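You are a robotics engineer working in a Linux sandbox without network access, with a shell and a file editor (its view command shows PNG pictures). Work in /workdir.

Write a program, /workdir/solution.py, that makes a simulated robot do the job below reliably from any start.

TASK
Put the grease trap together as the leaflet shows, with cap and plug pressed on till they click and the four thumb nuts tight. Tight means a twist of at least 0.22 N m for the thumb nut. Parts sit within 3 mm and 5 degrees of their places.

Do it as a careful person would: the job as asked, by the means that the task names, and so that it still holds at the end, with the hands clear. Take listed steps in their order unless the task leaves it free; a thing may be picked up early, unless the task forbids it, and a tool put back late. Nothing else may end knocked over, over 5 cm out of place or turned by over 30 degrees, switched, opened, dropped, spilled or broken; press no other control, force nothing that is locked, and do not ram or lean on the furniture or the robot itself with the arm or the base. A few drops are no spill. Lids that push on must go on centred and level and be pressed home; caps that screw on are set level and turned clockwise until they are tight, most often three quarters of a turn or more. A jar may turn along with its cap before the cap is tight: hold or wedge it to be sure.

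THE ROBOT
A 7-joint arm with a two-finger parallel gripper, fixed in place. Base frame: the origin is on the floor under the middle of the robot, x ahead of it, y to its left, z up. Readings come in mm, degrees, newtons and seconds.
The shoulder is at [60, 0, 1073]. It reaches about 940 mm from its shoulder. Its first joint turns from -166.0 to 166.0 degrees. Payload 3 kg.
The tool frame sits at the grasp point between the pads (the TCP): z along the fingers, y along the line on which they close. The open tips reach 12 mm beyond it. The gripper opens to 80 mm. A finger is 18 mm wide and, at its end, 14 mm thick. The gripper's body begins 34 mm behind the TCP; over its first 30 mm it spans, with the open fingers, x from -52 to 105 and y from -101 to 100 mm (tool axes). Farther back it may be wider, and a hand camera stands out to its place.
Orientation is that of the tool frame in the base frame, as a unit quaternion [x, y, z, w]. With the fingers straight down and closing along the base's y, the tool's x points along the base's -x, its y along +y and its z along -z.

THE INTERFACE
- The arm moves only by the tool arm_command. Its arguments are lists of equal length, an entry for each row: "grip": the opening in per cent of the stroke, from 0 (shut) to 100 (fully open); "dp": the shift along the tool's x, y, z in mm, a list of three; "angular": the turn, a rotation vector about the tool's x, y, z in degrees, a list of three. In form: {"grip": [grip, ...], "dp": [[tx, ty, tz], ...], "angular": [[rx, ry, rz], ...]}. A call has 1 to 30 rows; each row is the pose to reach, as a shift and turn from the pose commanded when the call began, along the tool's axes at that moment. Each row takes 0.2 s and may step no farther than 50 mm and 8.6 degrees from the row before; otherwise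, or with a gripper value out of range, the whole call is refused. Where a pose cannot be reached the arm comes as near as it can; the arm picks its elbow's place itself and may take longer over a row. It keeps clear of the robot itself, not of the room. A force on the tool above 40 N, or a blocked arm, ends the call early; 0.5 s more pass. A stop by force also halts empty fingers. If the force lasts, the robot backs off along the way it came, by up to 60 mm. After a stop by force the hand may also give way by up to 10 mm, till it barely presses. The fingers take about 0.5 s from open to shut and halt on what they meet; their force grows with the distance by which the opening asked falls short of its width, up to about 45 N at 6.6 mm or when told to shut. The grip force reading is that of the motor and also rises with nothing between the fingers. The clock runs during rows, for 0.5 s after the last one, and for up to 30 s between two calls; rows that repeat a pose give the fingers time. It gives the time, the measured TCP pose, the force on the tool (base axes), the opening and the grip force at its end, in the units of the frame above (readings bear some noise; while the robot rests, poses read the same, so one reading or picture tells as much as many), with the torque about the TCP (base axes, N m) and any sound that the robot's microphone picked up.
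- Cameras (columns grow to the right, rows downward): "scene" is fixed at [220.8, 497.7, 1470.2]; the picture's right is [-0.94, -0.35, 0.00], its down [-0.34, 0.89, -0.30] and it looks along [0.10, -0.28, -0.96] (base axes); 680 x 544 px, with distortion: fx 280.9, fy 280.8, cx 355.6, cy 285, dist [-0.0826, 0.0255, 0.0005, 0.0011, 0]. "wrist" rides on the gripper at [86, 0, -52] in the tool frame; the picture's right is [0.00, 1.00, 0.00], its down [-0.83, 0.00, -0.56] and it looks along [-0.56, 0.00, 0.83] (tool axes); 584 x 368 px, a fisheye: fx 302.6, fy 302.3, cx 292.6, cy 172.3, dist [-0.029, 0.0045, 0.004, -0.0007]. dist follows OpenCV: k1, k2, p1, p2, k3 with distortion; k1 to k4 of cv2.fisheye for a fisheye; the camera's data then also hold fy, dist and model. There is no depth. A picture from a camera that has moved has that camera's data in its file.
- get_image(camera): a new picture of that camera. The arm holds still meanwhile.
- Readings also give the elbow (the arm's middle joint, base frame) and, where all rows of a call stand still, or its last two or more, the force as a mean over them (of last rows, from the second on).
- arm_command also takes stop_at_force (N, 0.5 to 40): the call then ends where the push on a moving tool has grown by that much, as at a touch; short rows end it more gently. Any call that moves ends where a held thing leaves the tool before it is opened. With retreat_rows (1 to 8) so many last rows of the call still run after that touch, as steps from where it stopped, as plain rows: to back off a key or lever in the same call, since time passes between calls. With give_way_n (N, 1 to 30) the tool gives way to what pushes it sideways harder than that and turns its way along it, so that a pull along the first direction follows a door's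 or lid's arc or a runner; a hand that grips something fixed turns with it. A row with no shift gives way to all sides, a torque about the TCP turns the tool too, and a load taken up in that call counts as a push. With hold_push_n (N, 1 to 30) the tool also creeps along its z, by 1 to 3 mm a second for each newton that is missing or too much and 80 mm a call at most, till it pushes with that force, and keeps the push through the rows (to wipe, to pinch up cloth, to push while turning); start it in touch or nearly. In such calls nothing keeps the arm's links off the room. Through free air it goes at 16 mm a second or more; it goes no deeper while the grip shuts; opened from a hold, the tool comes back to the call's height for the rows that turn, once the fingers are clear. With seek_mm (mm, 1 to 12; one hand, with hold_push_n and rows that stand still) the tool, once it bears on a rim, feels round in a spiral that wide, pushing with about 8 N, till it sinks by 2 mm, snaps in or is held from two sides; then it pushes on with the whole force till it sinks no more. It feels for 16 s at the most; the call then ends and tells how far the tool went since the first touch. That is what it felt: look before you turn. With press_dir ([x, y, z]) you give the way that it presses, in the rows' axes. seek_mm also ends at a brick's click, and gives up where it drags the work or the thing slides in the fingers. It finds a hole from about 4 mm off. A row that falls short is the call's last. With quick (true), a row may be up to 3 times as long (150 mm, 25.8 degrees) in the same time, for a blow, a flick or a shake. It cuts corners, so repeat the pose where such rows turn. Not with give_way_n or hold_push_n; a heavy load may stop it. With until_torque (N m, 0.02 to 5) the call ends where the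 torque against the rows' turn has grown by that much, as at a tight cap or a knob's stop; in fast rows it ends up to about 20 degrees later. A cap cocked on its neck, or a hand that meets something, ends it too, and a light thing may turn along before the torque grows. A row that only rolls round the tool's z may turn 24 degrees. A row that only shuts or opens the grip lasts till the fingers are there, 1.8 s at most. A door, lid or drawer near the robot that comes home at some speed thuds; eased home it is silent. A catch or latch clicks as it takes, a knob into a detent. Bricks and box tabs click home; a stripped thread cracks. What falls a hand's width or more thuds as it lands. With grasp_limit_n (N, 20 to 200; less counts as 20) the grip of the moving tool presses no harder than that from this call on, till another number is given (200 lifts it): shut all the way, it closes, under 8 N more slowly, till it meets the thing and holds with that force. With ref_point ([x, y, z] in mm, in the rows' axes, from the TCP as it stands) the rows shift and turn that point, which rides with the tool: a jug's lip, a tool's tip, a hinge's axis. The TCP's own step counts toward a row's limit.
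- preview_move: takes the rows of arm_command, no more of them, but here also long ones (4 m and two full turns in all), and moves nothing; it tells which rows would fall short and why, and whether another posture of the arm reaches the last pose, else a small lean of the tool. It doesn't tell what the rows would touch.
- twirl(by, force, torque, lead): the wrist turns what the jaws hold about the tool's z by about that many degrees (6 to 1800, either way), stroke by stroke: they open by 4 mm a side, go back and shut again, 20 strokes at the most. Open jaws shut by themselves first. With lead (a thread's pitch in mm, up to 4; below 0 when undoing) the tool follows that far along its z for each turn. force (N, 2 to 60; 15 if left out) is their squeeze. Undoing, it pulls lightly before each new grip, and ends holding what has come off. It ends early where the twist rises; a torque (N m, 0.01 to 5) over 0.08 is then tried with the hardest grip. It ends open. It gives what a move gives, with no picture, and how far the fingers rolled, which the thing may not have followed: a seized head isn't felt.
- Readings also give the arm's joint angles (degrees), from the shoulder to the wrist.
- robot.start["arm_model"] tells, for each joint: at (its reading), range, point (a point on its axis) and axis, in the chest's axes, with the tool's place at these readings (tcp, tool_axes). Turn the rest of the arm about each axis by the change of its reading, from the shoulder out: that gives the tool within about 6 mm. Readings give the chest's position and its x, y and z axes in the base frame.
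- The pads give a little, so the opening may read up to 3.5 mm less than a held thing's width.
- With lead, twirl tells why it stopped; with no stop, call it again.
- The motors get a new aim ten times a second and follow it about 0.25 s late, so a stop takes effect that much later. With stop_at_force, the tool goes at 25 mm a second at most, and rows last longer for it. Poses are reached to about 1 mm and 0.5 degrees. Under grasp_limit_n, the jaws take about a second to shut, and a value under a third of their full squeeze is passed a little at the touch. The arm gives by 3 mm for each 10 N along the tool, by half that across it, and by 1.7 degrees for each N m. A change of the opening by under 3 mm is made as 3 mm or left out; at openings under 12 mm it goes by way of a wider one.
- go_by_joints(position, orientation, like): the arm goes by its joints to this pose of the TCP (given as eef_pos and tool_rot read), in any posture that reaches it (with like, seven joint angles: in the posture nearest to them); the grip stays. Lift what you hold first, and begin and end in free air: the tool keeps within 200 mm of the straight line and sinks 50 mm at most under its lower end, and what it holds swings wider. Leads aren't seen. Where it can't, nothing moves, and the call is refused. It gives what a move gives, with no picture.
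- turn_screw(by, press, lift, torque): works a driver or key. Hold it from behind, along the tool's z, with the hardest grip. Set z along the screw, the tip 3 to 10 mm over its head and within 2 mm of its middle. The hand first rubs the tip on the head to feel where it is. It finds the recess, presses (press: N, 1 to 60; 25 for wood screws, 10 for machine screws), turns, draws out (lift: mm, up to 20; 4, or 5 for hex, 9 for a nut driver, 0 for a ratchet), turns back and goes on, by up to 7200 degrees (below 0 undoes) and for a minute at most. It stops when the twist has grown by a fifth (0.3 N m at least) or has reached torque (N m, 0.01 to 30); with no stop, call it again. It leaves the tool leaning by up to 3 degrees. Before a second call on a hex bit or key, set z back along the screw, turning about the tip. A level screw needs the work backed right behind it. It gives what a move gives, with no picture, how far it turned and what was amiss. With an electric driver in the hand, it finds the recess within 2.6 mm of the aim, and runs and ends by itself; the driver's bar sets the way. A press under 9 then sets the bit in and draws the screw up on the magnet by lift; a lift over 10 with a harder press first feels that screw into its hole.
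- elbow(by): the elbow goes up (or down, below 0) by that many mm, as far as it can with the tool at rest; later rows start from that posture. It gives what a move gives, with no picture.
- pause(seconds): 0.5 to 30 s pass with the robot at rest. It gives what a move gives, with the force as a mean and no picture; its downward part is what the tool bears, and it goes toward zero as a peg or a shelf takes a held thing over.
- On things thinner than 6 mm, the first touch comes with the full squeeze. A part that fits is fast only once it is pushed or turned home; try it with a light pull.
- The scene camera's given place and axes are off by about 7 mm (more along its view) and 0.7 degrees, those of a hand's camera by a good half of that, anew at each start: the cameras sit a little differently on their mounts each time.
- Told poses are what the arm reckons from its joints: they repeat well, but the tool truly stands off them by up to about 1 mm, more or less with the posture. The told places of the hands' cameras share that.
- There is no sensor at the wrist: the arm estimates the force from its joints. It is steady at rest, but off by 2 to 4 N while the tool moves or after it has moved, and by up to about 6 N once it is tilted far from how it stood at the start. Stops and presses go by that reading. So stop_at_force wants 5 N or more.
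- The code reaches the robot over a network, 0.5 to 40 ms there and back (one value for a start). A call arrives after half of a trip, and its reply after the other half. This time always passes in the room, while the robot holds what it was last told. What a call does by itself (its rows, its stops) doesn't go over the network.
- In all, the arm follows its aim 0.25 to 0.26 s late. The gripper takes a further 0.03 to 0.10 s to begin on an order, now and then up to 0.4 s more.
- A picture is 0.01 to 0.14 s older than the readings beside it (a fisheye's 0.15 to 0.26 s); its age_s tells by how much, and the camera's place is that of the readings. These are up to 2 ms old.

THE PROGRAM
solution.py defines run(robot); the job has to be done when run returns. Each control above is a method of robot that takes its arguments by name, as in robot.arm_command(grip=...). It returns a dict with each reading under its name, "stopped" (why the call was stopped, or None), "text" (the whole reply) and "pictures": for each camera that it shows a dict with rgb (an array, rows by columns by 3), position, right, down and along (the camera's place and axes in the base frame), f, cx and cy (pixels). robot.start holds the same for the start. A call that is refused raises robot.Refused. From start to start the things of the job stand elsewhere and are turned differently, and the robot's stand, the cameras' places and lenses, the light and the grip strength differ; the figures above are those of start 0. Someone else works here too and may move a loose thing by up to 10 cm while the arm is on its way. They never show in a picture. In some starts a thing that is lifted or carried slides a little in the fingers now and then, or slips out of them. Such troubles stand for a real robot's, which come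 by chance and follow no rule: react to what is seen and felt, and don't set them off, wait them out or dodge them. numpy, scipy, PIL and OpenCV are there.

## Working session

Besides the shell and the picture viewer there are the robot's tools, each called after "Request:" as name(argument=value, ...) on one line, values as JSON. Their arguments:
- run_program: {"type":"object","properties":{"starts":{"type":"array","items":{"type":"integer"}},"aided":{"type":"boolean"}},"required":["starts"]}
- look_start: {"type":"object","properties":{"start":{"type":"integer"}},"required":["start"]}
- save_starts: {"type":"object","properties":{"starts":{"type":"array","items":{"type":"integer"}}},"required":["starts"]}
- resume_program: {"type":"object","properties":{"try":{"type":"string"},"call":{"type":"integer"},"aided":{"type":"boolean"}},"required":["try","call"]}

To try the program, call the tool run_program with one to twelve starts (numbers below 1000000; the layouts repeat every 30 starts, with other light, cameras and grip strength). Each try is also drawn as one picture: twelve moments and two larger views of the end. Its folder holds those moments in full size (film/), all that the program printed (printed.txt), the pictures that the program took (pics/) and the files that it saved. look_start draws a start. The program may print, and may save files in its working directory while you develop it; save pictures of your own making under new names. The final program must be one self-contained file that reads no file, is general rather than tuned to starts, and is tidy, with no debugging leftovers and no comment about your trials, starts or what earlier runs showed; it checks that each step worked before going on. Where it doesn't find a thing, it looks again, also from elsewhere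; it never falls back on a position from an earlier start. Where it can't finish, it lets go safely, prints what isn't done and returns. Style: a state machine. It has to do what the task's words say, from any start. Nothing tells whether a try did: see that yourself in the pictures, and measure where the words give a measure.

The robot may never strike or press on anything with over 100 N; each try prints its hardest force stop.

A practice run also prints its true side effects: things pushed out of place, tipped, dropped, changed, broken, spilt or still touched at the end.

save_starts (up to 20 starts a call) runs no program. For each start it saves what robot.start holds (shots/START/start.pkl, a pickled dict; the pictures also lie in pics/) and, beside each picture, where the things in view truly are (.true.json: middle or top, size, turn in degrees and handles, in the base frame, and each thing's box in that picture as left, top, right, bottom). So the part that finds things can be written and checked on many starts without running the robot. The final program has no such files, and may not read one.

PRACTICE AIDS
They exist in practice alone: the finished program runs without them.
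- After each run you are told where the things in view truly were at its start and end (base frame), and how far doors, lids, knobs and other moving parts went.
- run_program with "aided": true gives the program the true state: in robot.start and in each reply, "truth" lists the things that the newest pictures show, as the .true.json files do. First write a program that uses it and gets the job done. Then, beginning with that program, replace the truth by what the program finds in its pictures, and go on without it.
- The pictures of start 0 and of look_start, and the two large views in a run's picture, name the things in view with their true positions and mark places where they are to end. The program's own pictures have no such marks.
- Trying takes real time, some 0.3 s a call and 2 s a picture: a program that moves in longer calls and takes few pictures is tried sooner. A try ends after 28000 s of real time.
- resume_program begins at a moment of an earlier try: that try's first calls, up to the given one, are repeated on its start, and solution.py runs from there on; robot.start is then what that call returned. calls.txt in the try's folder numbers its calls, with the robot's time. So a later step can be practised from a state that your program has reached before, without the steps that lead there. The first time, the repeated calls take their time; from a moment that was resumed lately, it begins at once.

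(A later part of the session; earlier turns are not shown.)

```bash
cd /workdir && ls -la . src dev && wc -l src/*.py && cat src/a_base.py src/b_view.py
```

```text
.:
total 192
drwxr-xr-x 10 agent agent  4096 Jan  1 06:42 .
drwxr-xr-x 22 root  root   4096 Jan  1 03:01 ..
drwx------  3 agent agent  4096 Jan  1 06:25 .config
drwxr-xr-x  2 agent agent  4096 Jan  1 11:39 dev
-rw-r--r--  1 agent agent 74164 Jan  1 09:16 final.py
drwxr-xr-x  2 agent agent  4096 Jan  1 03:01 pics
drwxr-xr-x 38 agent agent  4096 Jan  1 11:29 runs
drwxr-xr-x 32 agent agent  4096 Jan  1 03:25 shots
-rw-r--r--  1 agent agent 75690 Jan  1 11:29 solution.py
drwxr-xr-x  2 agent agent  4096 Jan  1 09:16 src
drwxr-xr-x  3 agent agent  4096 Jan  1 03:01 start0
drwxr-xr-x  3 agent agent  4096 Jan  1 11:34 tmp

dev:
total 236
drwxr-xr-x  2 agent agent 4096 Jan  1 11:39 .
drwxr-xr-x 10 agent agent 4096 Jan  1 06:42 ..
-rw-r--r--  1 agent agent 1361 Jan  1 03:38 c1.py
-rw-r--r--  1 agent agent  686 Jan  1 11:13 crop.py
-rw-r--r--  1 agent agent 1848 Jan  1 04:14 dlib.py
-rw-r--r--  1 agent agent 4893 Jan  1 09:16 dlog.py
-rw-r--r--  1 agent agent 2275 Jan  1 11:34 drum.py
-rw-r--r--  1 agent agent 1165 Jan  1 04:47 e1.py
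-rw-r--r--  1 agent agent  503 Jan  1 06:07 e2.py
-rw-r--r--  1 agent agent 1728 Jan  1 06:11 e3.py
-rw-r--r--  1 agent agent  679 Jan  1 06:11 e4.py
-rw-r--r--  1 agent agent  556 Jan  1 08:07 e5.py
-rw-r--r--  1 agent agent  459 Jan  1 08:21 e6.py
-rw-r--r--  1 agent agent  299 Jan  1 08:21 e7.py
-rw-r--r--  1 agent agent  252 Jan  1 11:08 ev.sh
-rw-r--r--  1 agent agent  933 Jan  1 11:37 f1.py
-rw-r--r--  1 agent agent 1983 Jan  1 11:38 f2.py
-rw-r--r--  1 agent agent  702 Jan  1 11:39 f3.py
-rw-r--r--  1 agent agent 2688 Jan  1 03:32 g1.py
-rw-r--r--  1 agent agent  845 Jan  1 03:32 g2.py
-rw-r--r--  1 agent agent 1640 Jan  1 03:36 g3.py
-rw-r--r--  1 agent agent 1017 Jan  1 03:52 g4.py
-rw-r--r--  1 agent agent 2238 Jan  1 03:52 g5.py
-rw-r--r--  1 agent agent 2357 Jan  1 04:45 g6.py
-rw-r--r--  1 agent agent 2098 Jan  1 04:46 g7.py
-rw-r--r--  1 agent agent  962 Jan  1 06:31 g8.py
-rw-r--r--  1 agent agent 1172 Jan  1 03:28 k.py
-rw-r--r--  1 agent agent 1623 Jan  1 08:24 k2.py
-rw-r--r--  1 agent agent  685 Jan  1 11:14 l1.py
-rw-r--r--  1 agent agent  187 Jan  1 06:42 mk.sh
-rw-r--r--  1 agent agent  753 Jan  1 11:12 n1.py
-rw-r--r--  1 agent agent  906 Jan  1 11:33 n2.py
-rw-r--r--  1 agent agent 1489 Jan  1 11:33 n3.py
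-rw-r--r--  1 agent agent  512 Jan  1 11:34 n4.py
-rw-r--r--  1 agent agent 2046 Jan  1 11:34 n5.py
-rw-r--r--  1 agent agent  356 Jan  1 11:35 n6.py
-rw-r--r--  1 agent agent 2389 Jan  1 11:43 p1.py
-rw-r--r--  1 agent agent  744 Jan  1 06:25 p2.py
-rw-r--r--  1 agent agent 1930 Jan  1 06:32 p3.py
-rw-r--r--  1 agent agent 1077 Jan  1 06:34 p4.py
-rw-r--r--  1 agent agent 1683 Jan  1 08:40 p5.py
-rw-r--r--  1 agent agent  987 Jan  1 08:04 show.py
-rw-r--r--  1 agent agent 1010 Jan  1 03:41 t1.py
-rw-r--r--  1 agent agent  348 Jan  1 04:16 tl.py
-rw-r--r--  1 agent agent  736 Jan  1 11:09 tr.py
-rw-r--r--  1 agent agent 3180 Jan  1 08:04 vlib.py
-rw-r--r--  1 agent agent  638 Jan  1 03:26 x1.py
-rw-r--r--  1 agent agent  803 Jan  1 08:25 x10.py
-rw-r--r--  1 agent agent 1002 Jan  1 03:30 x2.py
-rw-r--r--  1 agent agent  973 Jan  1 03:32 x3.py
-rw-r--r--  1 agent agent 2339 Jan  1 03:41 x4.py
-rw-r--r--  1 agent agent 5127 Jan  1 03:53 x5.py
-rw-r--r--  1 agent agent 1082 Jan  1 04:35 x6.py
-rw-r--r--  1 agent agent 4057 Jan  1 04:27 x7.py
-rw-r--r--  1 agent agent  577 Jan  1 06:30 x8.py
-rw-r--r--  1 agent agent 4251 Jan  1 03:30 xlib.py

src:
total 100
drwxr-xr-x  2 agent agent  4096 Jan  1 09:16 .
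drwxr-xr-x 10 agent agent  4096 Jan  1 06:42 ..
-rw-r--r--  1 agent agent  1904 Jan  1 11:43 a_base.py
-rw-r--r--  1 agent agent 14949 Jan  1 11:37 b_view.py
-rw-r--r--  1 agent agent 15625 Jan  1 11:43 c_find.py
-rw-r--r--  1 agent agent  6896 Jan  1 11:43 d_arm.py
-rw-r--r--  1 agent agent 26550 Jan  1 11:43 e_plan.py
-rw-r--r--  1 agent agent 18679 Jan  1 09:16 f_job.py
   83 src/a_base.py
  291 src/b_view.py
  300 src/c_find.py
  160 src/d_arm.py
  509 src/e_plan.py
  402 src/f_job.py
 1745 total
"""Puts the grease trap together: plates, basket, dip pipe, cap, lid, plug, washers, thumb nuts.

Lengths are in mm and angles in degrees. A pose is a pair (position, axes) in the base frame.
"""
from collections import Counter
from dataclasses import dataclass, field, replace

import cv2
import numpy as np
from scipy.spatial.transform import Rotation

TABLE = 740.0
UP = np.array([0.0, 0.0, 1.0])

# ---------------------------------------------------------------- geometry


def unit(v):
    v = np.asarray(v, float)
    return v / np.linalg.norm(v, axis=-1, keepdims=True)


def turn(vector):
    return Rotation.from_rotvec(vector, degrees=True).as_matrix()


def rotvec(axes):
    return Rotation.from_matrix(axes).as_rotvec(degrees=True)


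def yawed(angle):
    c, s = np.cos(np.radians(angle)), np.sin(np.radians(angle))
    return np.array([[c, -s, 0.0], [s, c, 0.0], [0.0, 0.0, 1.0]])


def bearing(v):
    return float(np.degrees(np.arctan2(v[1], v[0])))


def wrap(angle, low=-180.0, period=360.0):
    return (angle - low) % period + low


def tilt(pose):
    return float(np.degrees(np.arccos(np.clip(pose[1][2, 2], -1, 1))))


def angle_between(a, b):
    return float(np.degrees(np.arccos(np.clip((np.trace(a[1].T @ b[1]) - 1) / 2, -1, 1))))


def at_height(p, z):
    return np.array([p[0], p[1], z], float)


def apart(p, q):
    return float(np.hypot(p[0] - q[0], p[1] - q[1]))


def compose(a, b):
    return a[0] + a[1] @ b[0], a[1] @ b[1]


def inverse(a):
    return -a[1].T @ a[0], a[1].T


def carry(pose, points):
    """Points given in the frame of a pose, in the frame that the pose is given in."""
    return np.asarray(points, float) @ pose[1].T + pose[0]


def standing(x, y, yaw=0.0, z=TABLE):
    return np.array([x, y, z], float), yawed(yaw)


def shifted(pose, by):
    return pose[0] + by, pose[1]


def spun(pose, angle):
    return pose[0], pose[1] @ yawed(angle)


# ---------------------------------------------------------------- the hand's camera

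CAMERA_PLACE = np.array([86.0, 0.0, -52.0])
HUES = {"red": (0, 13), "orange": (22, 11), "yellow": (48, 13), "green": (138, 38), "blue": (219, 22)}


def sample(image, uv):
    flat = np.ascontiguousarray(uv.reshape(-1, uv.shape[-2], 2), np.float32)
    return cv2.remap(image, flat, None, cv2.INTER_CUBIC, borderMode=cv2.BORDER_REPLICATE).reshape(uv.shape[:-1])


def corners(low, high):
    return np.array([[x, y, z] for x in (low[0], high[0]) for y in (low[1], high[1]) for z in (low[2], high[2])], float)


class View:
    """A picture of the hand's camera. The mount is that camera's error: a shift and a turn in its own axes."""

    def __init__(self, picture, tool_position, opening, mount):
        self.focal = np.array([picture["f"], picture["fy"]])
        self.centre = np.array([picture["cx"], picture["cy"]])
        self.lens = np.array(picture["dist"], float)
        told = Rotation.from_matrix(np.column_stack([picture["right"], picture["down"], picture["along"]])).as_matrix()
        nominal = Rotation.from_matrix([[0, -0.8271, -0.5621], [1, 0, 0], [0, -0.5621, 0.8271]]).as_matrix()
        self.tool = np.array(tool_position, float), told @ nominal.T
        self.told = carry(self.tool, CAMERA_PLACE), told
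        self.remount(mount)
        rgb = picture["rgb"].astype(np.float32)
        plain = rgb[(rgb.max(2) - rgb.min(2) < 0.22 * rgb.max(2)) & (rgb.max(2) < 235)].mean(0)
        self.rgb = cv2.GaussianBlur(rgb * (plain.mean() / plain), (0, 0), 0.7)
        self.signals = {}
        self.clear = np.zeros(rgb.shape[:2], np.uint8)
        self.clear[3:-34, 3:-3] = 1
        self.clear[cv2.dilate((cv2.blur(rgb.max(2), (5, 5)) < 1.5).astype(np.uint8), np.ones((15, 15))) > 0] = 0
        for side in (-1, 1):
            y = side * (opening / 2 + np.array([-1.5, 15.0, 30.0]))
            self.hide(carry(self.tool, np.vstack([corners((-10, y[0], -12), (10, y[1], 13)),
                                                  corners((-12, y[0], -36), (12, y[2], -22))])))

    def remount(self, mount):
        self.eye, self.axes = compose(self.told, (mount[:3], turn(mount[3:])))

    def hide(self, points):
        """Leaves out the part of the picture that a body with these corners covers."""
        spread = (points[:, None] + points[None]).reshape(-1, 3) / 2
        cv2.fillConvexPoly(self.clear, cv2.convexHull(np.round(self.project(spread)).astype(np.int32)), 0)

    def project(self, points):
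        p = (np.asarray(points, float) - self.eye) @ self.axes
        off = np.hypot(p[..., 0], p[..., 1]) + 1e-9
        angle = np.minimum(np.arctan2(off, p[..., 2]), 1.6)
        bent = angle * np.polyval([*self.lens[::-1], 1.0], angle ** 2)
        return p[..., :2] * (bent / off)[..., None] * self.focal + self.centre

    def rays(self, uv):
        p = (np.asarray(uv, float) - self.centre) / self.focal
        bent = np.linalg.norm(p, axis=-1) + 1e-9
        angle = bent
        for _ in range(6):
            angle = bent / np.polyval([*self.lens[::-1], 1.0], angle ** 2)
        return np.concatenate([p * (np.sin(angle) / bent)[..., None], np.cos(angle)[..., None]], -1) @ self.axes.T

    def on_level(self, uv, z):
        ray = self.rays(uv)
        return self.eye + ray * ((z - self.eye[2]) / np.minimum(ray[..., 2], -1e-3))[..., None]

    def shows(self, uv):
        u, v = np.round(uv[..., 0]).astype(int), np.round(uv[..., 1]).astype(int)
        rows, columns = self.clear.shape
        return self.clear[np.clip(v, 0, rows - 1), np.clip(u, 0, columns - 1)] > 0

    def signal(self, name):
        """'light' and 'dark' are brightness, 'black' is the nuts' bluish dark, a colour is its strength,
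        and 'is ' with a colour goes from 0 to 1."""
        if name not in self.signals:
            if name in ("light", "dark"):
                image = self.rgb.mean(2) * (1 if name == "light" else -1)
            elif name == "black":
                bluish = np.clip(cv2.GaussianBlur(self.rgb[..., 2] - self.rgb[..., 0], (0, 0), 0.8), -8, 8)
                image = -80 * np.log(np.maximum(self.rgb.mean(2) - 2.5 * bluish, 0) + 10)
            else:
                hue, strength = cv2.split(cv2.cvtColor(self.rgb, cv2.COLOR_RGB2HSV))[0], np.ptp(self.rgb, axis=2)
                middle, width = HUES[name.split()[-1]]
                near = np.clip(1.5 * (1.4 - np.abs(wrap(hue - middle)) / width), 0, 1)
                pure = np.clip((strength / (self.rgb.max(2) + 15) - 0.22) / 0.16, 0, 1)
                image = near * (pure if name.startswith("is ") else strength)
            self.signals[name] = image.astype(np.float32)
        return self.signals[name]

    def read(self, name, points):
        """The signal at these points; NaN where the picture doesn't show them."""
        uv = self.project(points)
        return np.where(self.shows(uv), sample(self.signal(name), uv), np.nan)


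# ---------------------------------------------------------------- fitting outlines to pictures


class Edge:
    """Points on an edge of a model, with its direction and the way that leads out of the body.

    The kind says what the signal does there: 'falls' outwards, 'jumps' either way, or has a 'ridge' 3 mm wide.
    """

    def __init__(self, points, along, outward, signal, kind="falls", weight=1.0):
        self.points = np.asarray(points, float).reshape(-1, 3)
        self.along = np.broadcast_to(along, self.points.shape)
        self.outward = np.broadcast_to(outward, self.points.shape)
        self.signal, self.kind, self.weight = signal, kind, weight


def line_edge(a, b, outward, signal, kind="falls", weight=1.0, spacing=5.0):
    a, b = np.array(a, float), np.array(b, float)
    count = max(3, int(np.linalg.norm(b - a) / spacing))
    share = (np.arange(count)[:, None] + 0.5) / count
    return Edge(a + (b - a) * share, unit(b - a), outward, signal, kind, weight)


def frame_edges(centre, half_x, half_y, signal, kind="falls", weight=1.0, margin=2.0, spacing=5.0):
    """The four sides of a level rectangle."""
    edges = []
    for out, run in (([half_x, 0, 0], [0, half_y - margin, 0]), ([0, half_y, 0], [half_x - margin, 0, 0])):
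        for side in (-1, 1):
            middle = np.add(centre, np.multiply(out, side))
            edges.append(line_edge(middle - run, middle + run, unit(out) * side, signal, kind, weight, spacing))
    return edges


def arc_edge(centre, radius, signal, kind="falls", weight=1.0, middle=0.0, span=360.0, count=36, hole=False):
    angle = np.radians(middle + span * ((np.arange(count) + 0.5) / count - 0.5))
    out = np.column_stack([np.cos(angle), np.sin(angle), 0 * angle])
    return Edge(np.add(centre, out * radius), np.cross(UP, out), -out if hole else out, signal, kind, weight)


def block_edges(eye, low, high, signal, weight=1.0, spacing=4.0):
    """The outline of a block as it is seen from the eye, less its foot."""
    faces = [(axis, side) for axis in range(3) for side in (0, 1)]
    bounds = np.array([low, high], float)
    seen = {(axis, side): (eye[axis] - bounds[side, axis]) * (2 * side - 1) > 0 for axis, side in faces}
    edges = []
    for first in faces:
        for second in faces:
            if first[0] != second[0] and seen[first] and not seen[second] and (2, 0) not in (first, second):
                ends = bounds.copy()
                outward = np.zeros(3)
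                for axis, side in (first, second):
                    ends[:, axis] = bounds[side, axis]
                    outward[axis] = 2 * side - 1
                inset = 0.08 * (ends[1] - ends[0])
                edges.append(line_edge(ends[0] + inset, ends[1] - inset, outward, signal, "falls", weight, spacing))
    return edges


@dataclass
class Drum:
    """A stretch of a turned part: its heights, its radius, the signal that shows it, and its lobes."""
    low: float
    top: float
    radius: float
    signal: str
    lobes: int = 0
    depth: float = 0.0

    def size(self, angle):
        return self.radius - self.depth * (1 - np.cos(self.lobes * angle)) / 2

    def contains(self, points):
        x, y, z = np.moveaxis(points, -1, 0)
        return (z > self.low) & (z < self.top) & (np.hypot(x, y) < self.size(np.arctan2(y, x)))

    def outline(self, eye):
        """Points where its surface turns away from the eye, with the edge's direction and the way out."""
        angle = np.linspace(0, 2 * np.pi, 8 * self.lobes or 2 * int(self.radius), endpoint=False)[:, None] + 0.05
        out = np.hstack([np.cos(angle), np.sin(angle), 0 * angle])
        along = unit(np.cross(UP, out) * self.size(angle) - out * self.depth * self.lobes * np.sin(self.lobes * angle) / 2)
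        rim, normal = out * self.size(angle), np.cross(along, UP)
        facing = ((eye - rim) * normal).sum(1)
        parts = [np.stack([rim + UP * z, along, normal + UP * way])[:, (facing > 0) != ((eye[2] - z) * way > 0)]
                 for z, way in ((self.low, -1), (self.top, 1))]
        neighbours = np.array([np.roll(facing, 1), np.roll(facing, -1)])
        flanks = ((neighbours * facing < 0) & (np.abs(facing) <= np.abs(neighbours))).any(0)
        heights = np.linspace(self.low + 2, self.top - 2, min(int((self.top - self.low) / 3.5), 11))
        parts += [np.stack([rim + UP * z, 0 * rim + UP, normal])[:, flanks] for z in heights]
        return np.concatenate(parts, axis=1)


def turned_edges(eye, drums, kind="falls"):
    """The outline of a turned part from any side, less what the part itself hides."""
    edges = []
    for drum in drums:
        points, along, outward = drum.outline(eye)
        ray = unit(points - eye)
        depths = np.arange(-36.0, 36.0, 2.0)
        beside = points + 0.6 * unit(outward - ray * (outward * ray).sum(1)[:, None])
        probes = beside[:, None] + ray[:, None] * depths[:, None]
        hidden = [other.contains(probes) & ((depths < 0) | (other.signal == drum.signal)) for other in drums]
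        free = ~np.any(hidden, axis=(0, 2))
        edges += [Edge(points[free], along[free], outward[free], drum.signal, kind)] if free.any() else []
    return edges


def trace(view, pose, edge, reach):
    """Looks across an edge by so many pixels: where it was seen, the normal there, and how clearly."""
    points = carry(pose, edge.points)
    uv = view.project(points)
    along = unit(view.project(points + 0.5 * edge.along @ pose[1].T) - uv + 1e-9)
    normal = along[:, ::-1] * [1, -1]
    outward = ((view.project(points + 0.5 * edge.outward @ pose[1].T) - uv) * normal).sum(1) * 2
    normal *= np.where(outward < 0, -1, 1)[:, None]
    offsets = np.arange(-reach, reach + 0.01, 0.25 if reach < 5 else 0.5)
    image = view.signal(edge.signal)

    def profile(shift):
        return sample(image, uv[:, None] + normal[:, None] * (offsets + shift)[..., None])

    if edge.kind == "ridge":
        side = np.clip(2.0 * np.abs(outward), 2.0, 7.0)[:, None]
        inside, outside = profile(-side), profile(side)
        top = (profile(-0.2 * side) + profile(0.2 * side)) / 2
        response = np.minimum(top - inside, top - outside) + 0.1 * (top - inside)
    else:
        response = profile(-1.0) - profile(1.0)
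        response = np.abs(response) if edge.kind == "jumps" else response
    best = (response * (1 - 0.4 * (offsets / reach) ** 2)).argmax(1).clip(1, len(offsets) - 2)
    rows = np.arange(len(uv))
    for _ in range(2):
        best = (best + np.argmax([response[rows, best + k] for k in (-1, 0, 1)], axis=0) - 1).clip(1, len(offsets) - 2)
    before, peak, after = (response[rows, best + k] for k in (-1, 0, 1))
    bend = np.minimum(before - 2 * peak + after, -1e-6)
    offset = offsets[best] + np.clip(0.5 * (before - after) / bend, -1, 1) * (offsets[1] - offsets[0])
    found = uv + normal * offset[:, None]
    shown = view.shows(uv) & view.shows(uv + 3 * normal) & view.shows(uv - 3 * normal)
    clarity = np.clip((peak - 2.0) / 8.0, 0, 1) * (peak >= np.maximum(before, after)) * shown
    return found, normal, clarity, shown


class Fit:
    """Moves a model until its edges lie on those of the pictures.

    model(eye) gives the edges that show from a place; freedom gives, for shifts along the model's axes and turns
    about them, how far off the guess may be (0 holds it). With a mount, the camera's error is found as well.
    """

    def __init__(self, views, model, guess, freedom, reaches=(8, 5, 3, 2), mount=None):
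        self.views, self.model, self.guess, self.mount = views, model, guess, mount
        spread = np.array([*freedom, *([0] * 6 if mount is None else [3, 3, 6, 0.5, 0.5, 0.5])], float)
        self.free = np.flatnonzero(spread)
        self.spread = spread[self.free]
        self.change = np.zeros(12)
        self.pose = self.apply(self.change)
        for reach in reaches:
            self.match(reach)
            self.solve(max(0.5, reach / 4))
        self.match(2.5)
        close = np.abs(self.misses(self.change)) < 1.2
        self.shown = float(self.visible.mean())
        self.support = float((self.clarity * close).sum() / max((self.weights * self.visible).sum(), 1e-6))

    def apply(self, change):
        if self.mount is not None:
            for view in self.views:
                view.remount(self.mount + change[6:])
        return compose(self.guess, (change[:3], turn(change[3:6])))

    def match(self, reach):
        self.matches, columns = [], []
        for view in self.views:
            edges = self.model(carry(inverse(self.pose), view.eye))
            traces = [trace(view, self.pose, edge, reach) for edge in edges]
            found, normal, clarity, shown = (np.concatenate(part) for part in zip(*traces))
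            weights = np.concatenate([np.full(len(edge.points), edge.weight) for edge in edges])
            self.matches.append((view, np.vstack([edge.points for edge in edges]), found, normal))
            columns.append((clarity * weights, weights, shown))
        self.clarity, self.weights, self.visible = (np.concatenate(part) for part in zip(*columns))

    def misses(self, change):
        pose = self.apply(change)
        return np.concatenate([((view.project(carry(pose, points)) - found) * normal).sum(1)
                               for view, points, found, normal in self.matches])

    def solve(self, scale):
        miss = self.misses(self.change)
        slopes = np.column_stack([(self.misses(self.change + 0.01 * np.eye(12)[k]) - miss) * 100 for k in self.free])
        step = np.zeros(len(self.free))
        for width in (3 * scale, 2 * scale, scale, scale, scale):
            weight = self.clarity / (1 + ((miss + slopes @ step) / width) ** 2) ** 2
            step = -np.linalg.solve((slopes.T * weight) @ slopes + np.diag(self.spread ** -2.0),
                                    (slopes.T * weight) @ miss + self.change[self.free] / self.spread ** 2)
        self.change[self.free] += step
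        self.pose = self.apply(self.change)
```

```bash
cd /workdir && cat src/c_find.py
```

```text
# ---------------------------------------------------------------- what the things look like
# Each thing has its frame in the middle of its foot, x along its length. The trap's and the lid's x point to OUT.

RIM_X, RIM_Y, RIM_Z = 134.6, 79.65, 152.5
FLOOR_Z, LEDGE_Z, STUD_Z = 8.0, 66.0, 176.0
SOCKET = np.array([99.2, 0.0, 38.0])
STUDS = [(x, y) for x in (-80.0, 80.0) for y in (-98.0, 98.0)]
LID_Z, LID_TOP, PLUG_X = 152.0, 5.0, -88.0
LID_X, LID_Y, ON_LID = 139.1, 111.1, TABLE + LID_Z + LID_TOP


def rim_edges(eye):
    return frame_edges((0, 0, RIM_Z), RIM_X, RIM_Y, "light", "ridge", margin=6.0)


def empty_trap_edges(eye):
    crossing = SOCKET + (eye - SOCKET) * (RIM_Z - SOCKET[2]) / (eye[2] - SOCKET[2])
    if abs(crossing[0]) > RIM_X - 20 or abs(crossing[1]) > RIM_Y - 20:
        return rim_edges(eye)
    return rim_edges(eye) + [arc_edge(SOCKET, 22.9, "blue", middle=bearing(SOCKET - eye), span=170, count=20),
                             arc_edge(SOCKET, 18.6, "blue", middle=bearing(eye - SOCKET), span=150, count=16, hole=True)]


def lid_edges(eye):
    edges = frame_edges((0, 0, LID_TOP), LID_X, LID_Y, "light", "jumps", margin=14.0, spacing=7.0)
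    edges += [arc_edge((x * 127.1, y * 99.1, LID_TOP), 12.0, "light", "jumps", middle=bearing((x, y)), span=90, count=4)
              for x in (-1, 1) for y in (-1, 1)]
    edges += frame_edges((-118.2, -45, LID_TOP), 15.0, 9.2, "red", margin=1.0, spacing=3.0)
    edges += frame_edges((112.0, -45, LID_TOP), 18.0, 9.2, "blue", margin=1.0, spacing=3.0)
    return edges


def bare_lid_edges(eye):
    holes = [arc_edge((x, y, LID_TOP), 4.5, "dark", count=10) for x, y in STUDS]
    return lid_edges(eye) + holes + [arc_edge((PLUG_X, 0, LID_TOP), 12.4, "dark", count=14)]


def plate_edges(eye, colour):
    edges = block_edges(eye, (-77.2, -2.1, 22.0), (77.2, 2.1, 139.0), colour, spacing=6.0)
    if abs(eye[1]) < 8 and abs(eye[0]) > 79:
        end = np.sign(eye[0])
        edges += [line_edge((77.2 * end, -1, 0), (77.2 * end, 1, 0), (end, 0, -1), colour, weight=3.0),
                  line_edge((77 * end, -1, 139), (77 * end, 1, 139), (end, 0, 1), colour, "jumps", 2.0)]
    return edges


def basket_edges(eye):
    return (frame_edges((0, 0, 51.0), 73.0, 35.4, "light", "ridge", 0.5, margin=4.0)
            + block_edges(eye, (-24.4, -5.6, 54.2), (24.4, 5.6, 77.4), "red", spacing=2.5))


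def pipe_edges(eye):
    edges = turned_edges(eye, [Drum(0.0, 118.0, 18.0, "light")], "jumps")
    for z, way in ((0.0, -1), (118.0, 1)):
        if way * unit(eye - UP * z)[2] > 0.5:
            edges += [arc_edge(UP * z, 18.0, "light", middle=bearing(eye), span=180, count=14),
                      arc_edge(UP * z, 14.45, "light", count=28, hole=True)]
    return edges


def washer_edges(eye):
    return (turned_edges(eye, [Drum(0.0, 9.0, 13.1, "light")], "jumps")
            + [arc_edge((0, 0, 9), 4.4, "light", count=12, hole=True),
               arc_edge((0, 0, 9), 12.8, "light", middle=bearing(eye), span=130, count=10)])


def hub_edges(eye):
    """The brass hub under a nut's knob, which shows against any background while the nut is held."""
    return [arc_edge((0, 0, 0), 8.2, "yellow", middle=bearing(eye), span=150, count=20)]


# ---------------------------------------------------------------- spotting things in a picture


def from_above(view, name, z, fineness=190):
    """The signal on a level, as seen from straight above: the picture, its points, and their spacing."""
    height = view.eye[2] - z
    step = max(1.0, height / fineness)
    middle = view.eye + unit(at_height(view.axes[:, 2], 0.0)) * 0.6 * height
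    line = np.arange(-1.25 * height, 1.25 * height, step)
    points = np.stack(np.broadcast_arrays(middle[0] + line[None], middle[1] + line[:, None], z), -1)
    return view.read(name, points).astype(np.float32), points, step


def peaks(score, least, spacing, count):
    tops = np.argwhere((score >= cv2.dilate(score, np.ones((spacing, spacing)))) & (score > least))
    return sorted(map(tuple, tops), key=lambda at: -score[at])[:count]


def spot_rings(view, z, signal, rings):
    """Places on a level that look like these rings, given as (outer radius, value), with the likeness."""
    image, points, step = from_above(view, signal, z)
    shown = np.isfinite(image).astype(np.float32)
    image = {"light": np.log(np.abs(image) + 12), "black": image / 80}.get(signal, image)
    image = np.nan_to_num(image - np.nanmean(image))
    half = int(rings[-1][0] / step)
    radius = np.hypot(*np.mgrid[-half:half + 1, -half:half + 1]) * step
    window = (radius <= rings[-1][0]).astype(np.float32)
    window /= window.sum()
    pattern = np.select([radius <= outer for outer, _ in rings], [value for _, value in rings]).astype(np.float32)
    share = cv2.filter2D(shown, -1, window)

    def mean(picture, kernel=1.0):
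        return cv2.filter2D(picture, -1, kernel * window) / np.maximum(share, 0.1)

    level, model = mean(image), mean(shown, pattern)
    spread = (np.abs(mean(image ** 2) - level ** 2) + 0.05 ** 2) * (np.abs(mean(shown, pattern ** 2) - model ** 2) + 1e-4)
    score = (mean(image, pattern) - level * model) / np.sqrt(spread) * np.clip(5 * share - 3.3, 0, 1)
    return [(standing(*points[at][:2]), float(score[at])) for at in peaks(score, 0.42, half | 1, 14)]


def patches(view, colour, z):
    """The outlines of the patches of a colour, laid on a level."""
    mask = ((view.signal("is " + colour) > 0.5) & (view.clear > 0)).astype(np.uint8)
    outlines = [c[:, 0] for c in cv2.findContours(mask, cv2.RETR_EXTERNAL, cv2.CHAIN_APPROX_NONE)[0] if len(c) > 12]
    return [view.on_level(c, z)[:, :2].astype(np.float32) for c in outlines if view.rays(c)[:, 2].max() < -0.25]


def sides(outline, tolerance):
    corner = cv2.approxPolyDP(cv2.convexHull(outline), tolerance, True)[:, 0].astype(float)
    return sorted(zip(corner, np.roll(corner, 1, 0)), key=lambda side: -apart(*side))


def spot_plate(view, z, colour):
    guesses = []
    for outline in patches(view, colour, z + 139):
        for a, b in [side for side in sides(outline, 3.5) if 125 < apart(*side) < 300][:4]:
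            for end, way in ((a, unit(b - a)), (b, unit(a - b))):
                guesses.append((standing(*(end + 77 * way), bearing(way)), 1.0))
    return guesses


def spot_basket(view, z):
    return [(standing(*cv2.minAreaRect(outline)[0], bearing(a - b)), 1.0) for outline in patches(view, "red", z + 67)
            if 350 < cv2.contourArea(outline) < 3200 for a, b in sides(outline, 2.0)[:3]]


def spot_lid(view, z):
    red, blue = ([np.array(cv2.minAreaRect(outline)[0]) for outline in patches(view, colour, z + LID_TOP)
                  if 200 < cv2.contourArea(cv2.convexHull(outline)) < 1100] for colour in ("red", "blue"))
    return [(standing(*((a + b) / 2 + yawed(bearing(b - a))[:2, :2] @ [3.1, 45.0]), bearing(b - a)), 1.0)
            for a in red for b in blue if abs(apart(a, b) - 230) < 14]


def best_turned(image, points, step, yaws, rate, count):
    """Rates a picture in each of these turns; the best places, each with its turn."""
    size, found = len(image), []
    for yaw in yaws:
        turning = cv2.getRotationMatrix2D((size / 2, size / 2), yaw, 1.0)
        _, best, _, at = cv2.minMaxLoc(rate(cv2.warpAffine(image, turning, (size, size))))
        column, row = cv2.invertAffineTransform(turning) @ [*at, 1.0]
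        found.append((best, standing(*(points[0, 0, :2] + step * np.array([column, row])), yaw)))
    return [(pose, 1.0) for _, pose in sorted(found, key=lambda f: -f[0])[:count]]


def spot_rim(view, z):
    """The rectangles of the rim's size that have the most thin bright line along their sides."""
    image, points, step = from_above(view, "light", z + RIM_Z, 110)
    shown = cv2.erode(np.isfinite(image).astype(np.uint8), np.ones((7, 7)))
    line = np.clip(cv2.morphologyEx(np.nan_to_num(image), cv2.MORPH_TOPHAT, np.ones((4, 4))) / 14, 0, 1)
    line = np.where(shown, cv2.dilate(line, np.ones((2, 2))), 0.25).astype(np.float32)
    long, short = round(RIM_X / step), round(RIM_Y / step)

    def rate(turned):
        rows, columns = cv2.blur(turned, (2 * long, 1)), cv2.blur(turned, (1, 2 * short))
        return np.roll(rows, short, 0) * np.roll(rows, -short, 0) * np.roll(columns, long, 1) * np.roll(columns, -long, 1)

    return best_turned(line, points, step, np.arange(0.0, 180.0, 1.5), rate, 4)


def spot_lying_pipe(view, z):
    """The bars of the pipe's size that have the clearest edges all round."""
    image, points, step = from_above(view, "light", z + 18, 150)
    long, short = round(59 / step), round(18.5 / step)

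    def rate(turned):
        across, along = (np.clip(np.abs(np.nan_to_num(np.gradient(turned, axis=k))) / 5, 0, 1) for k in (0, 1))
        rows = cv2.dilate(cv2.blur(across * (1 - along), (2 * long, 1)), np.ones((3, 1)))
        columns = cv2.dilate(cv2.blur(along, (1, short)), np.ones((1, 7)))
        return np.roll(rows, short, 0) * np.roll(rows, -short, 0) * np.sqrt(np.roll(columns, long, 1) * np.roll(columns, -long, 1))

    return best_turned(image, points, step, np.arange(0.0, 180.0, 3.0), rate, 8)


# ---------------------------------------------------------------- the kinds of thing


def ring(radius, heights, centre=(0.0, 0.0)):
    angle = np.linspace(0, 2 * np.pi, int(radius) + 3, endpoint=False)
    return np.array([[centre[0] + radius * np.cos(a), centre[1] + radius * np.sin(a), z] for a in angle for z in heights])


def fence(half_x, half_y, heights, centre=(0.0, 0.0)):
    flat = np.vstack([edge.points for edge in frame_edges((*centre, 0), half_x, half_y, "", margin=-2.0, spacing=7.0)])
    return np.vstack([flat + UP * z for z in heights])


@dataclass(eq=False)
class Kind:
    name: str
    edges: object            # its outline, as seen from a place
    spot: object             # guesses of its pose in a picture
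    body: np.ndarray         # points on its surface
    period: float            # the turn after which it is the same again; 0 if it is round
    width: float = 0.0       # between the jaws
    hold: float = 0.0        # the TCP's height over its foot
    floor: float = 2.0       # the height over its foot that the finger tips must stay above
    leeway: float = 0.0      # how far along its length it may be taken off its middle
    foot: float = TABLE      # the height at which it waits
    count: int = 1
    lobes: int = 0
    tilts: tuple = ()        # how it can lie when it has fallen over
    waist: float = 0.0       # the place on its axis at which it is taken then

    def __post_init__(self):
        self.extent = np.array([at_height(self.body.min(0), 0.0), self.body.max(0)])
        self.size, self.height = np.hypot(*self.extent[1, :2]), self.extent[1, 2]


def plate(name, colour):
    return Kind(name, lambda eye: plate_edges(eye, colour), lambda view, z: spot_plate(view, z, colour),
                fence(77, 2, np.linspace(7, 139, 12)), 180, 4.0, 131.0, leeway=45.0, foot=TABLE + 8)


def knob(name, stem, head, likeness, width, hold, floor, count=1):
    """A lobed head on a short stem."""
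    rings = [(head.radius, 1), (head.radius + 9, 0)]
    return Kind(name, lambda eye: turned_edges(eye, (head, stem)), lambda view, z: spot_rings(view, z + 18, likeness, rings),
                np.vstack([ring(width / 2, (head.low, head.top)), ring(stem.radius, [0.0])]), 0, width, hold, floor,
                count=count, lobes=head.lobes, tilts=(55, 90, 180), waist=(head.low + head.top) / 2)


STUD_POINTS = np.vstack([ring(4, (158, 167, STUD_Z), stud) for stud in STUDS])
TRAP = Kind("trap", rim_edges, spot_rim, np.vstack(
    [fence(RIM_X + 1.5, RIM_Y + 1.5, np.linspace(8, 152, 13)), STUD_POINTS]
    + [fence(16, 14, (152,), stud) for stud in STUDS]
    + [fence(14, 27, np.linspace(72, 132, 6), (x, 0)) for x in (-150, 150)]), 180)
SCREEN, WEIR, SCUM = plate("screen plate", "green"), plate("weir plate", "yellow"), plate("scum plate", "blue")
PLATES = SCREEN, WEIR, SCUM
RACK = fence(86, 22, (0, 20))    # the share of the plates' stand that is round one plate
BASKET = Kind("basket", basket_edges, spot_basket,
              np.vstack([fence(74, 37, (15, 27, 39, 51)), fence(24, 6, (66, 78))]), 180, 12.0, 77.0, 56.0, 10.0)
PIPE = Kind("dip pipe", pipe_edges, lambda view, z: spot_rings(view, z + 118, "light", [(14.4, 0), (18, 1), (22, 0)]),
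            ring(18, np.linspace(0, 118, 11)), 0, 36.0, 120.0, tilts=(90,), waist=100.0)
CAP = knob("cap", Drum(0, 10, 14, "blue"), Drum(10, 25.5, 19.8, "blue", 12, 1.0), "is blue", 40.0, 29.0, 11.4)
PLUG = knob("plug", Drum(0, 7.5, 12, "orange"), Drum(7.5, 23.5, 18.8, "orange", 10, 1.2), "is orange", 38.0, 26.0, 9.5)
LID = Kind("lid", bare_lid_edges, spot_lid,
           np.vstack([fence(LID_X, LID_Y, (LID_TOP,)), fence(39, 8, (20, 33))]), 360, 16.0, 23.0, 7.0, 12.0)
WASHER = Kind("washer", washer_edges, lambda view, z: spot_rings(view, z + 9, "light", [(4.4, 0.4), (13, 1), (19, 0)]),
              ring(13, (0, 9)), 0, 26.0, 13.7, 1.7, count=4)
NUT = knob("thumb nut", Drum(0, 13.6, 8.2, "yellow"), Drum(13.6, 26, 17, "black", 6, 3.4), "black", 36.0, 23.0, 2.0, 4)
PRESSED = PIPE, CAP, PLUG
PARTS = [SCREEN, WEIR, SCUM, BASKET, PIPE, CAP, LID, PLUG, WASHER, NUT]


def best_of(fits):
    return max(fits, key=lambda fit: fit.support)


def middle_of(kind, pose):
    return carry(pose, UP * kind.height / 2)


def fit_part(kind, views, guess, shift, rise=0.0, lean=0.0, reaches=(7, 4, 2.5)):
    """The fit near a guess; lobes are tried in two turns."""
    spin = 10.0 if kind.lobes else (shift / 2 if kind.period else 0.0)
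    return best_of(Fit(views, kind.edges, spun(guess, angle), (shift, shift, rise, lean, lean, spin), reaches)
                   for angle in ((0, 180 / kind.lobes) if kind.lobes else (0,)))


def fit_fallen(kind, views, middle, heading, z):
    """The best fit among the ways in which a part can lie on a level, about this middle."""
    rough = []
    for angle in kind.tilts:
        for way in range(0, 360, 45) if kind.lobes and angle < 180 else [0]:
            axes = yawed(heading + way) @ turn([0, angle, 0])
            foot = at_height(middle - axes[:, 2] * kind.height / 2, z - (kind.body @ axes[2]).min())
            rough.append(Fit(views, kind.edges, (foot, axes), (5, 5, 5, 10, 10, 10 * bool(kind.lobes)), (8, 4)))
    return best_of(fit_part(kind, views, fit.pose, 2.0, 2.0, 5.0) for fit in sorted(rough, key=lambda fit: -fit.support)[:3])


def sightings(kind, view, z, slack=0.0, fallen=False):
    """Things of a kind that a picture shows on a level, give or take the slack: (pose, score), the best first."""
    fits = []
    for guess, likeness in kind.spot(view, z):
        if apart(guess[0], SHOULDER) < 1000:
            fit = fit_part(kind, [view], (at_height(guess[0], z), guess[1]), 6.0, slack, slack / 8)
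            fits.append((fit, likeness))
            if fallen and kind.lobes and fit.support < 0.7 and likeness > 0.55:
                fits.append((fit_fallen(kind, [view], guess[0], 0.0, z), 0.9 * likeness))
    for guess, _ in spot_lying_pipe(view, z) if fallen and kind is PIPE else []:
        fits.append((fit_fallen(kind, [view], guess[0], bearing(guess[1][:, 0]), z), 0.8))
    kept = []
    for pose, score in sorted(((fit.pose, fit.support * likeness * min(1.0, fit.shown / 0.7)) for fit, likeness in fits),
                              key=lambda sighting: -sighting[1]):
        middle = middle_of(kind, pose)
        if score > 0.3 and all(apart(middle, middle_of(kind, other)) > (60 if kind.period else 20) for other, _ in kept):
            kept.append((pose, score))
    return kept
```

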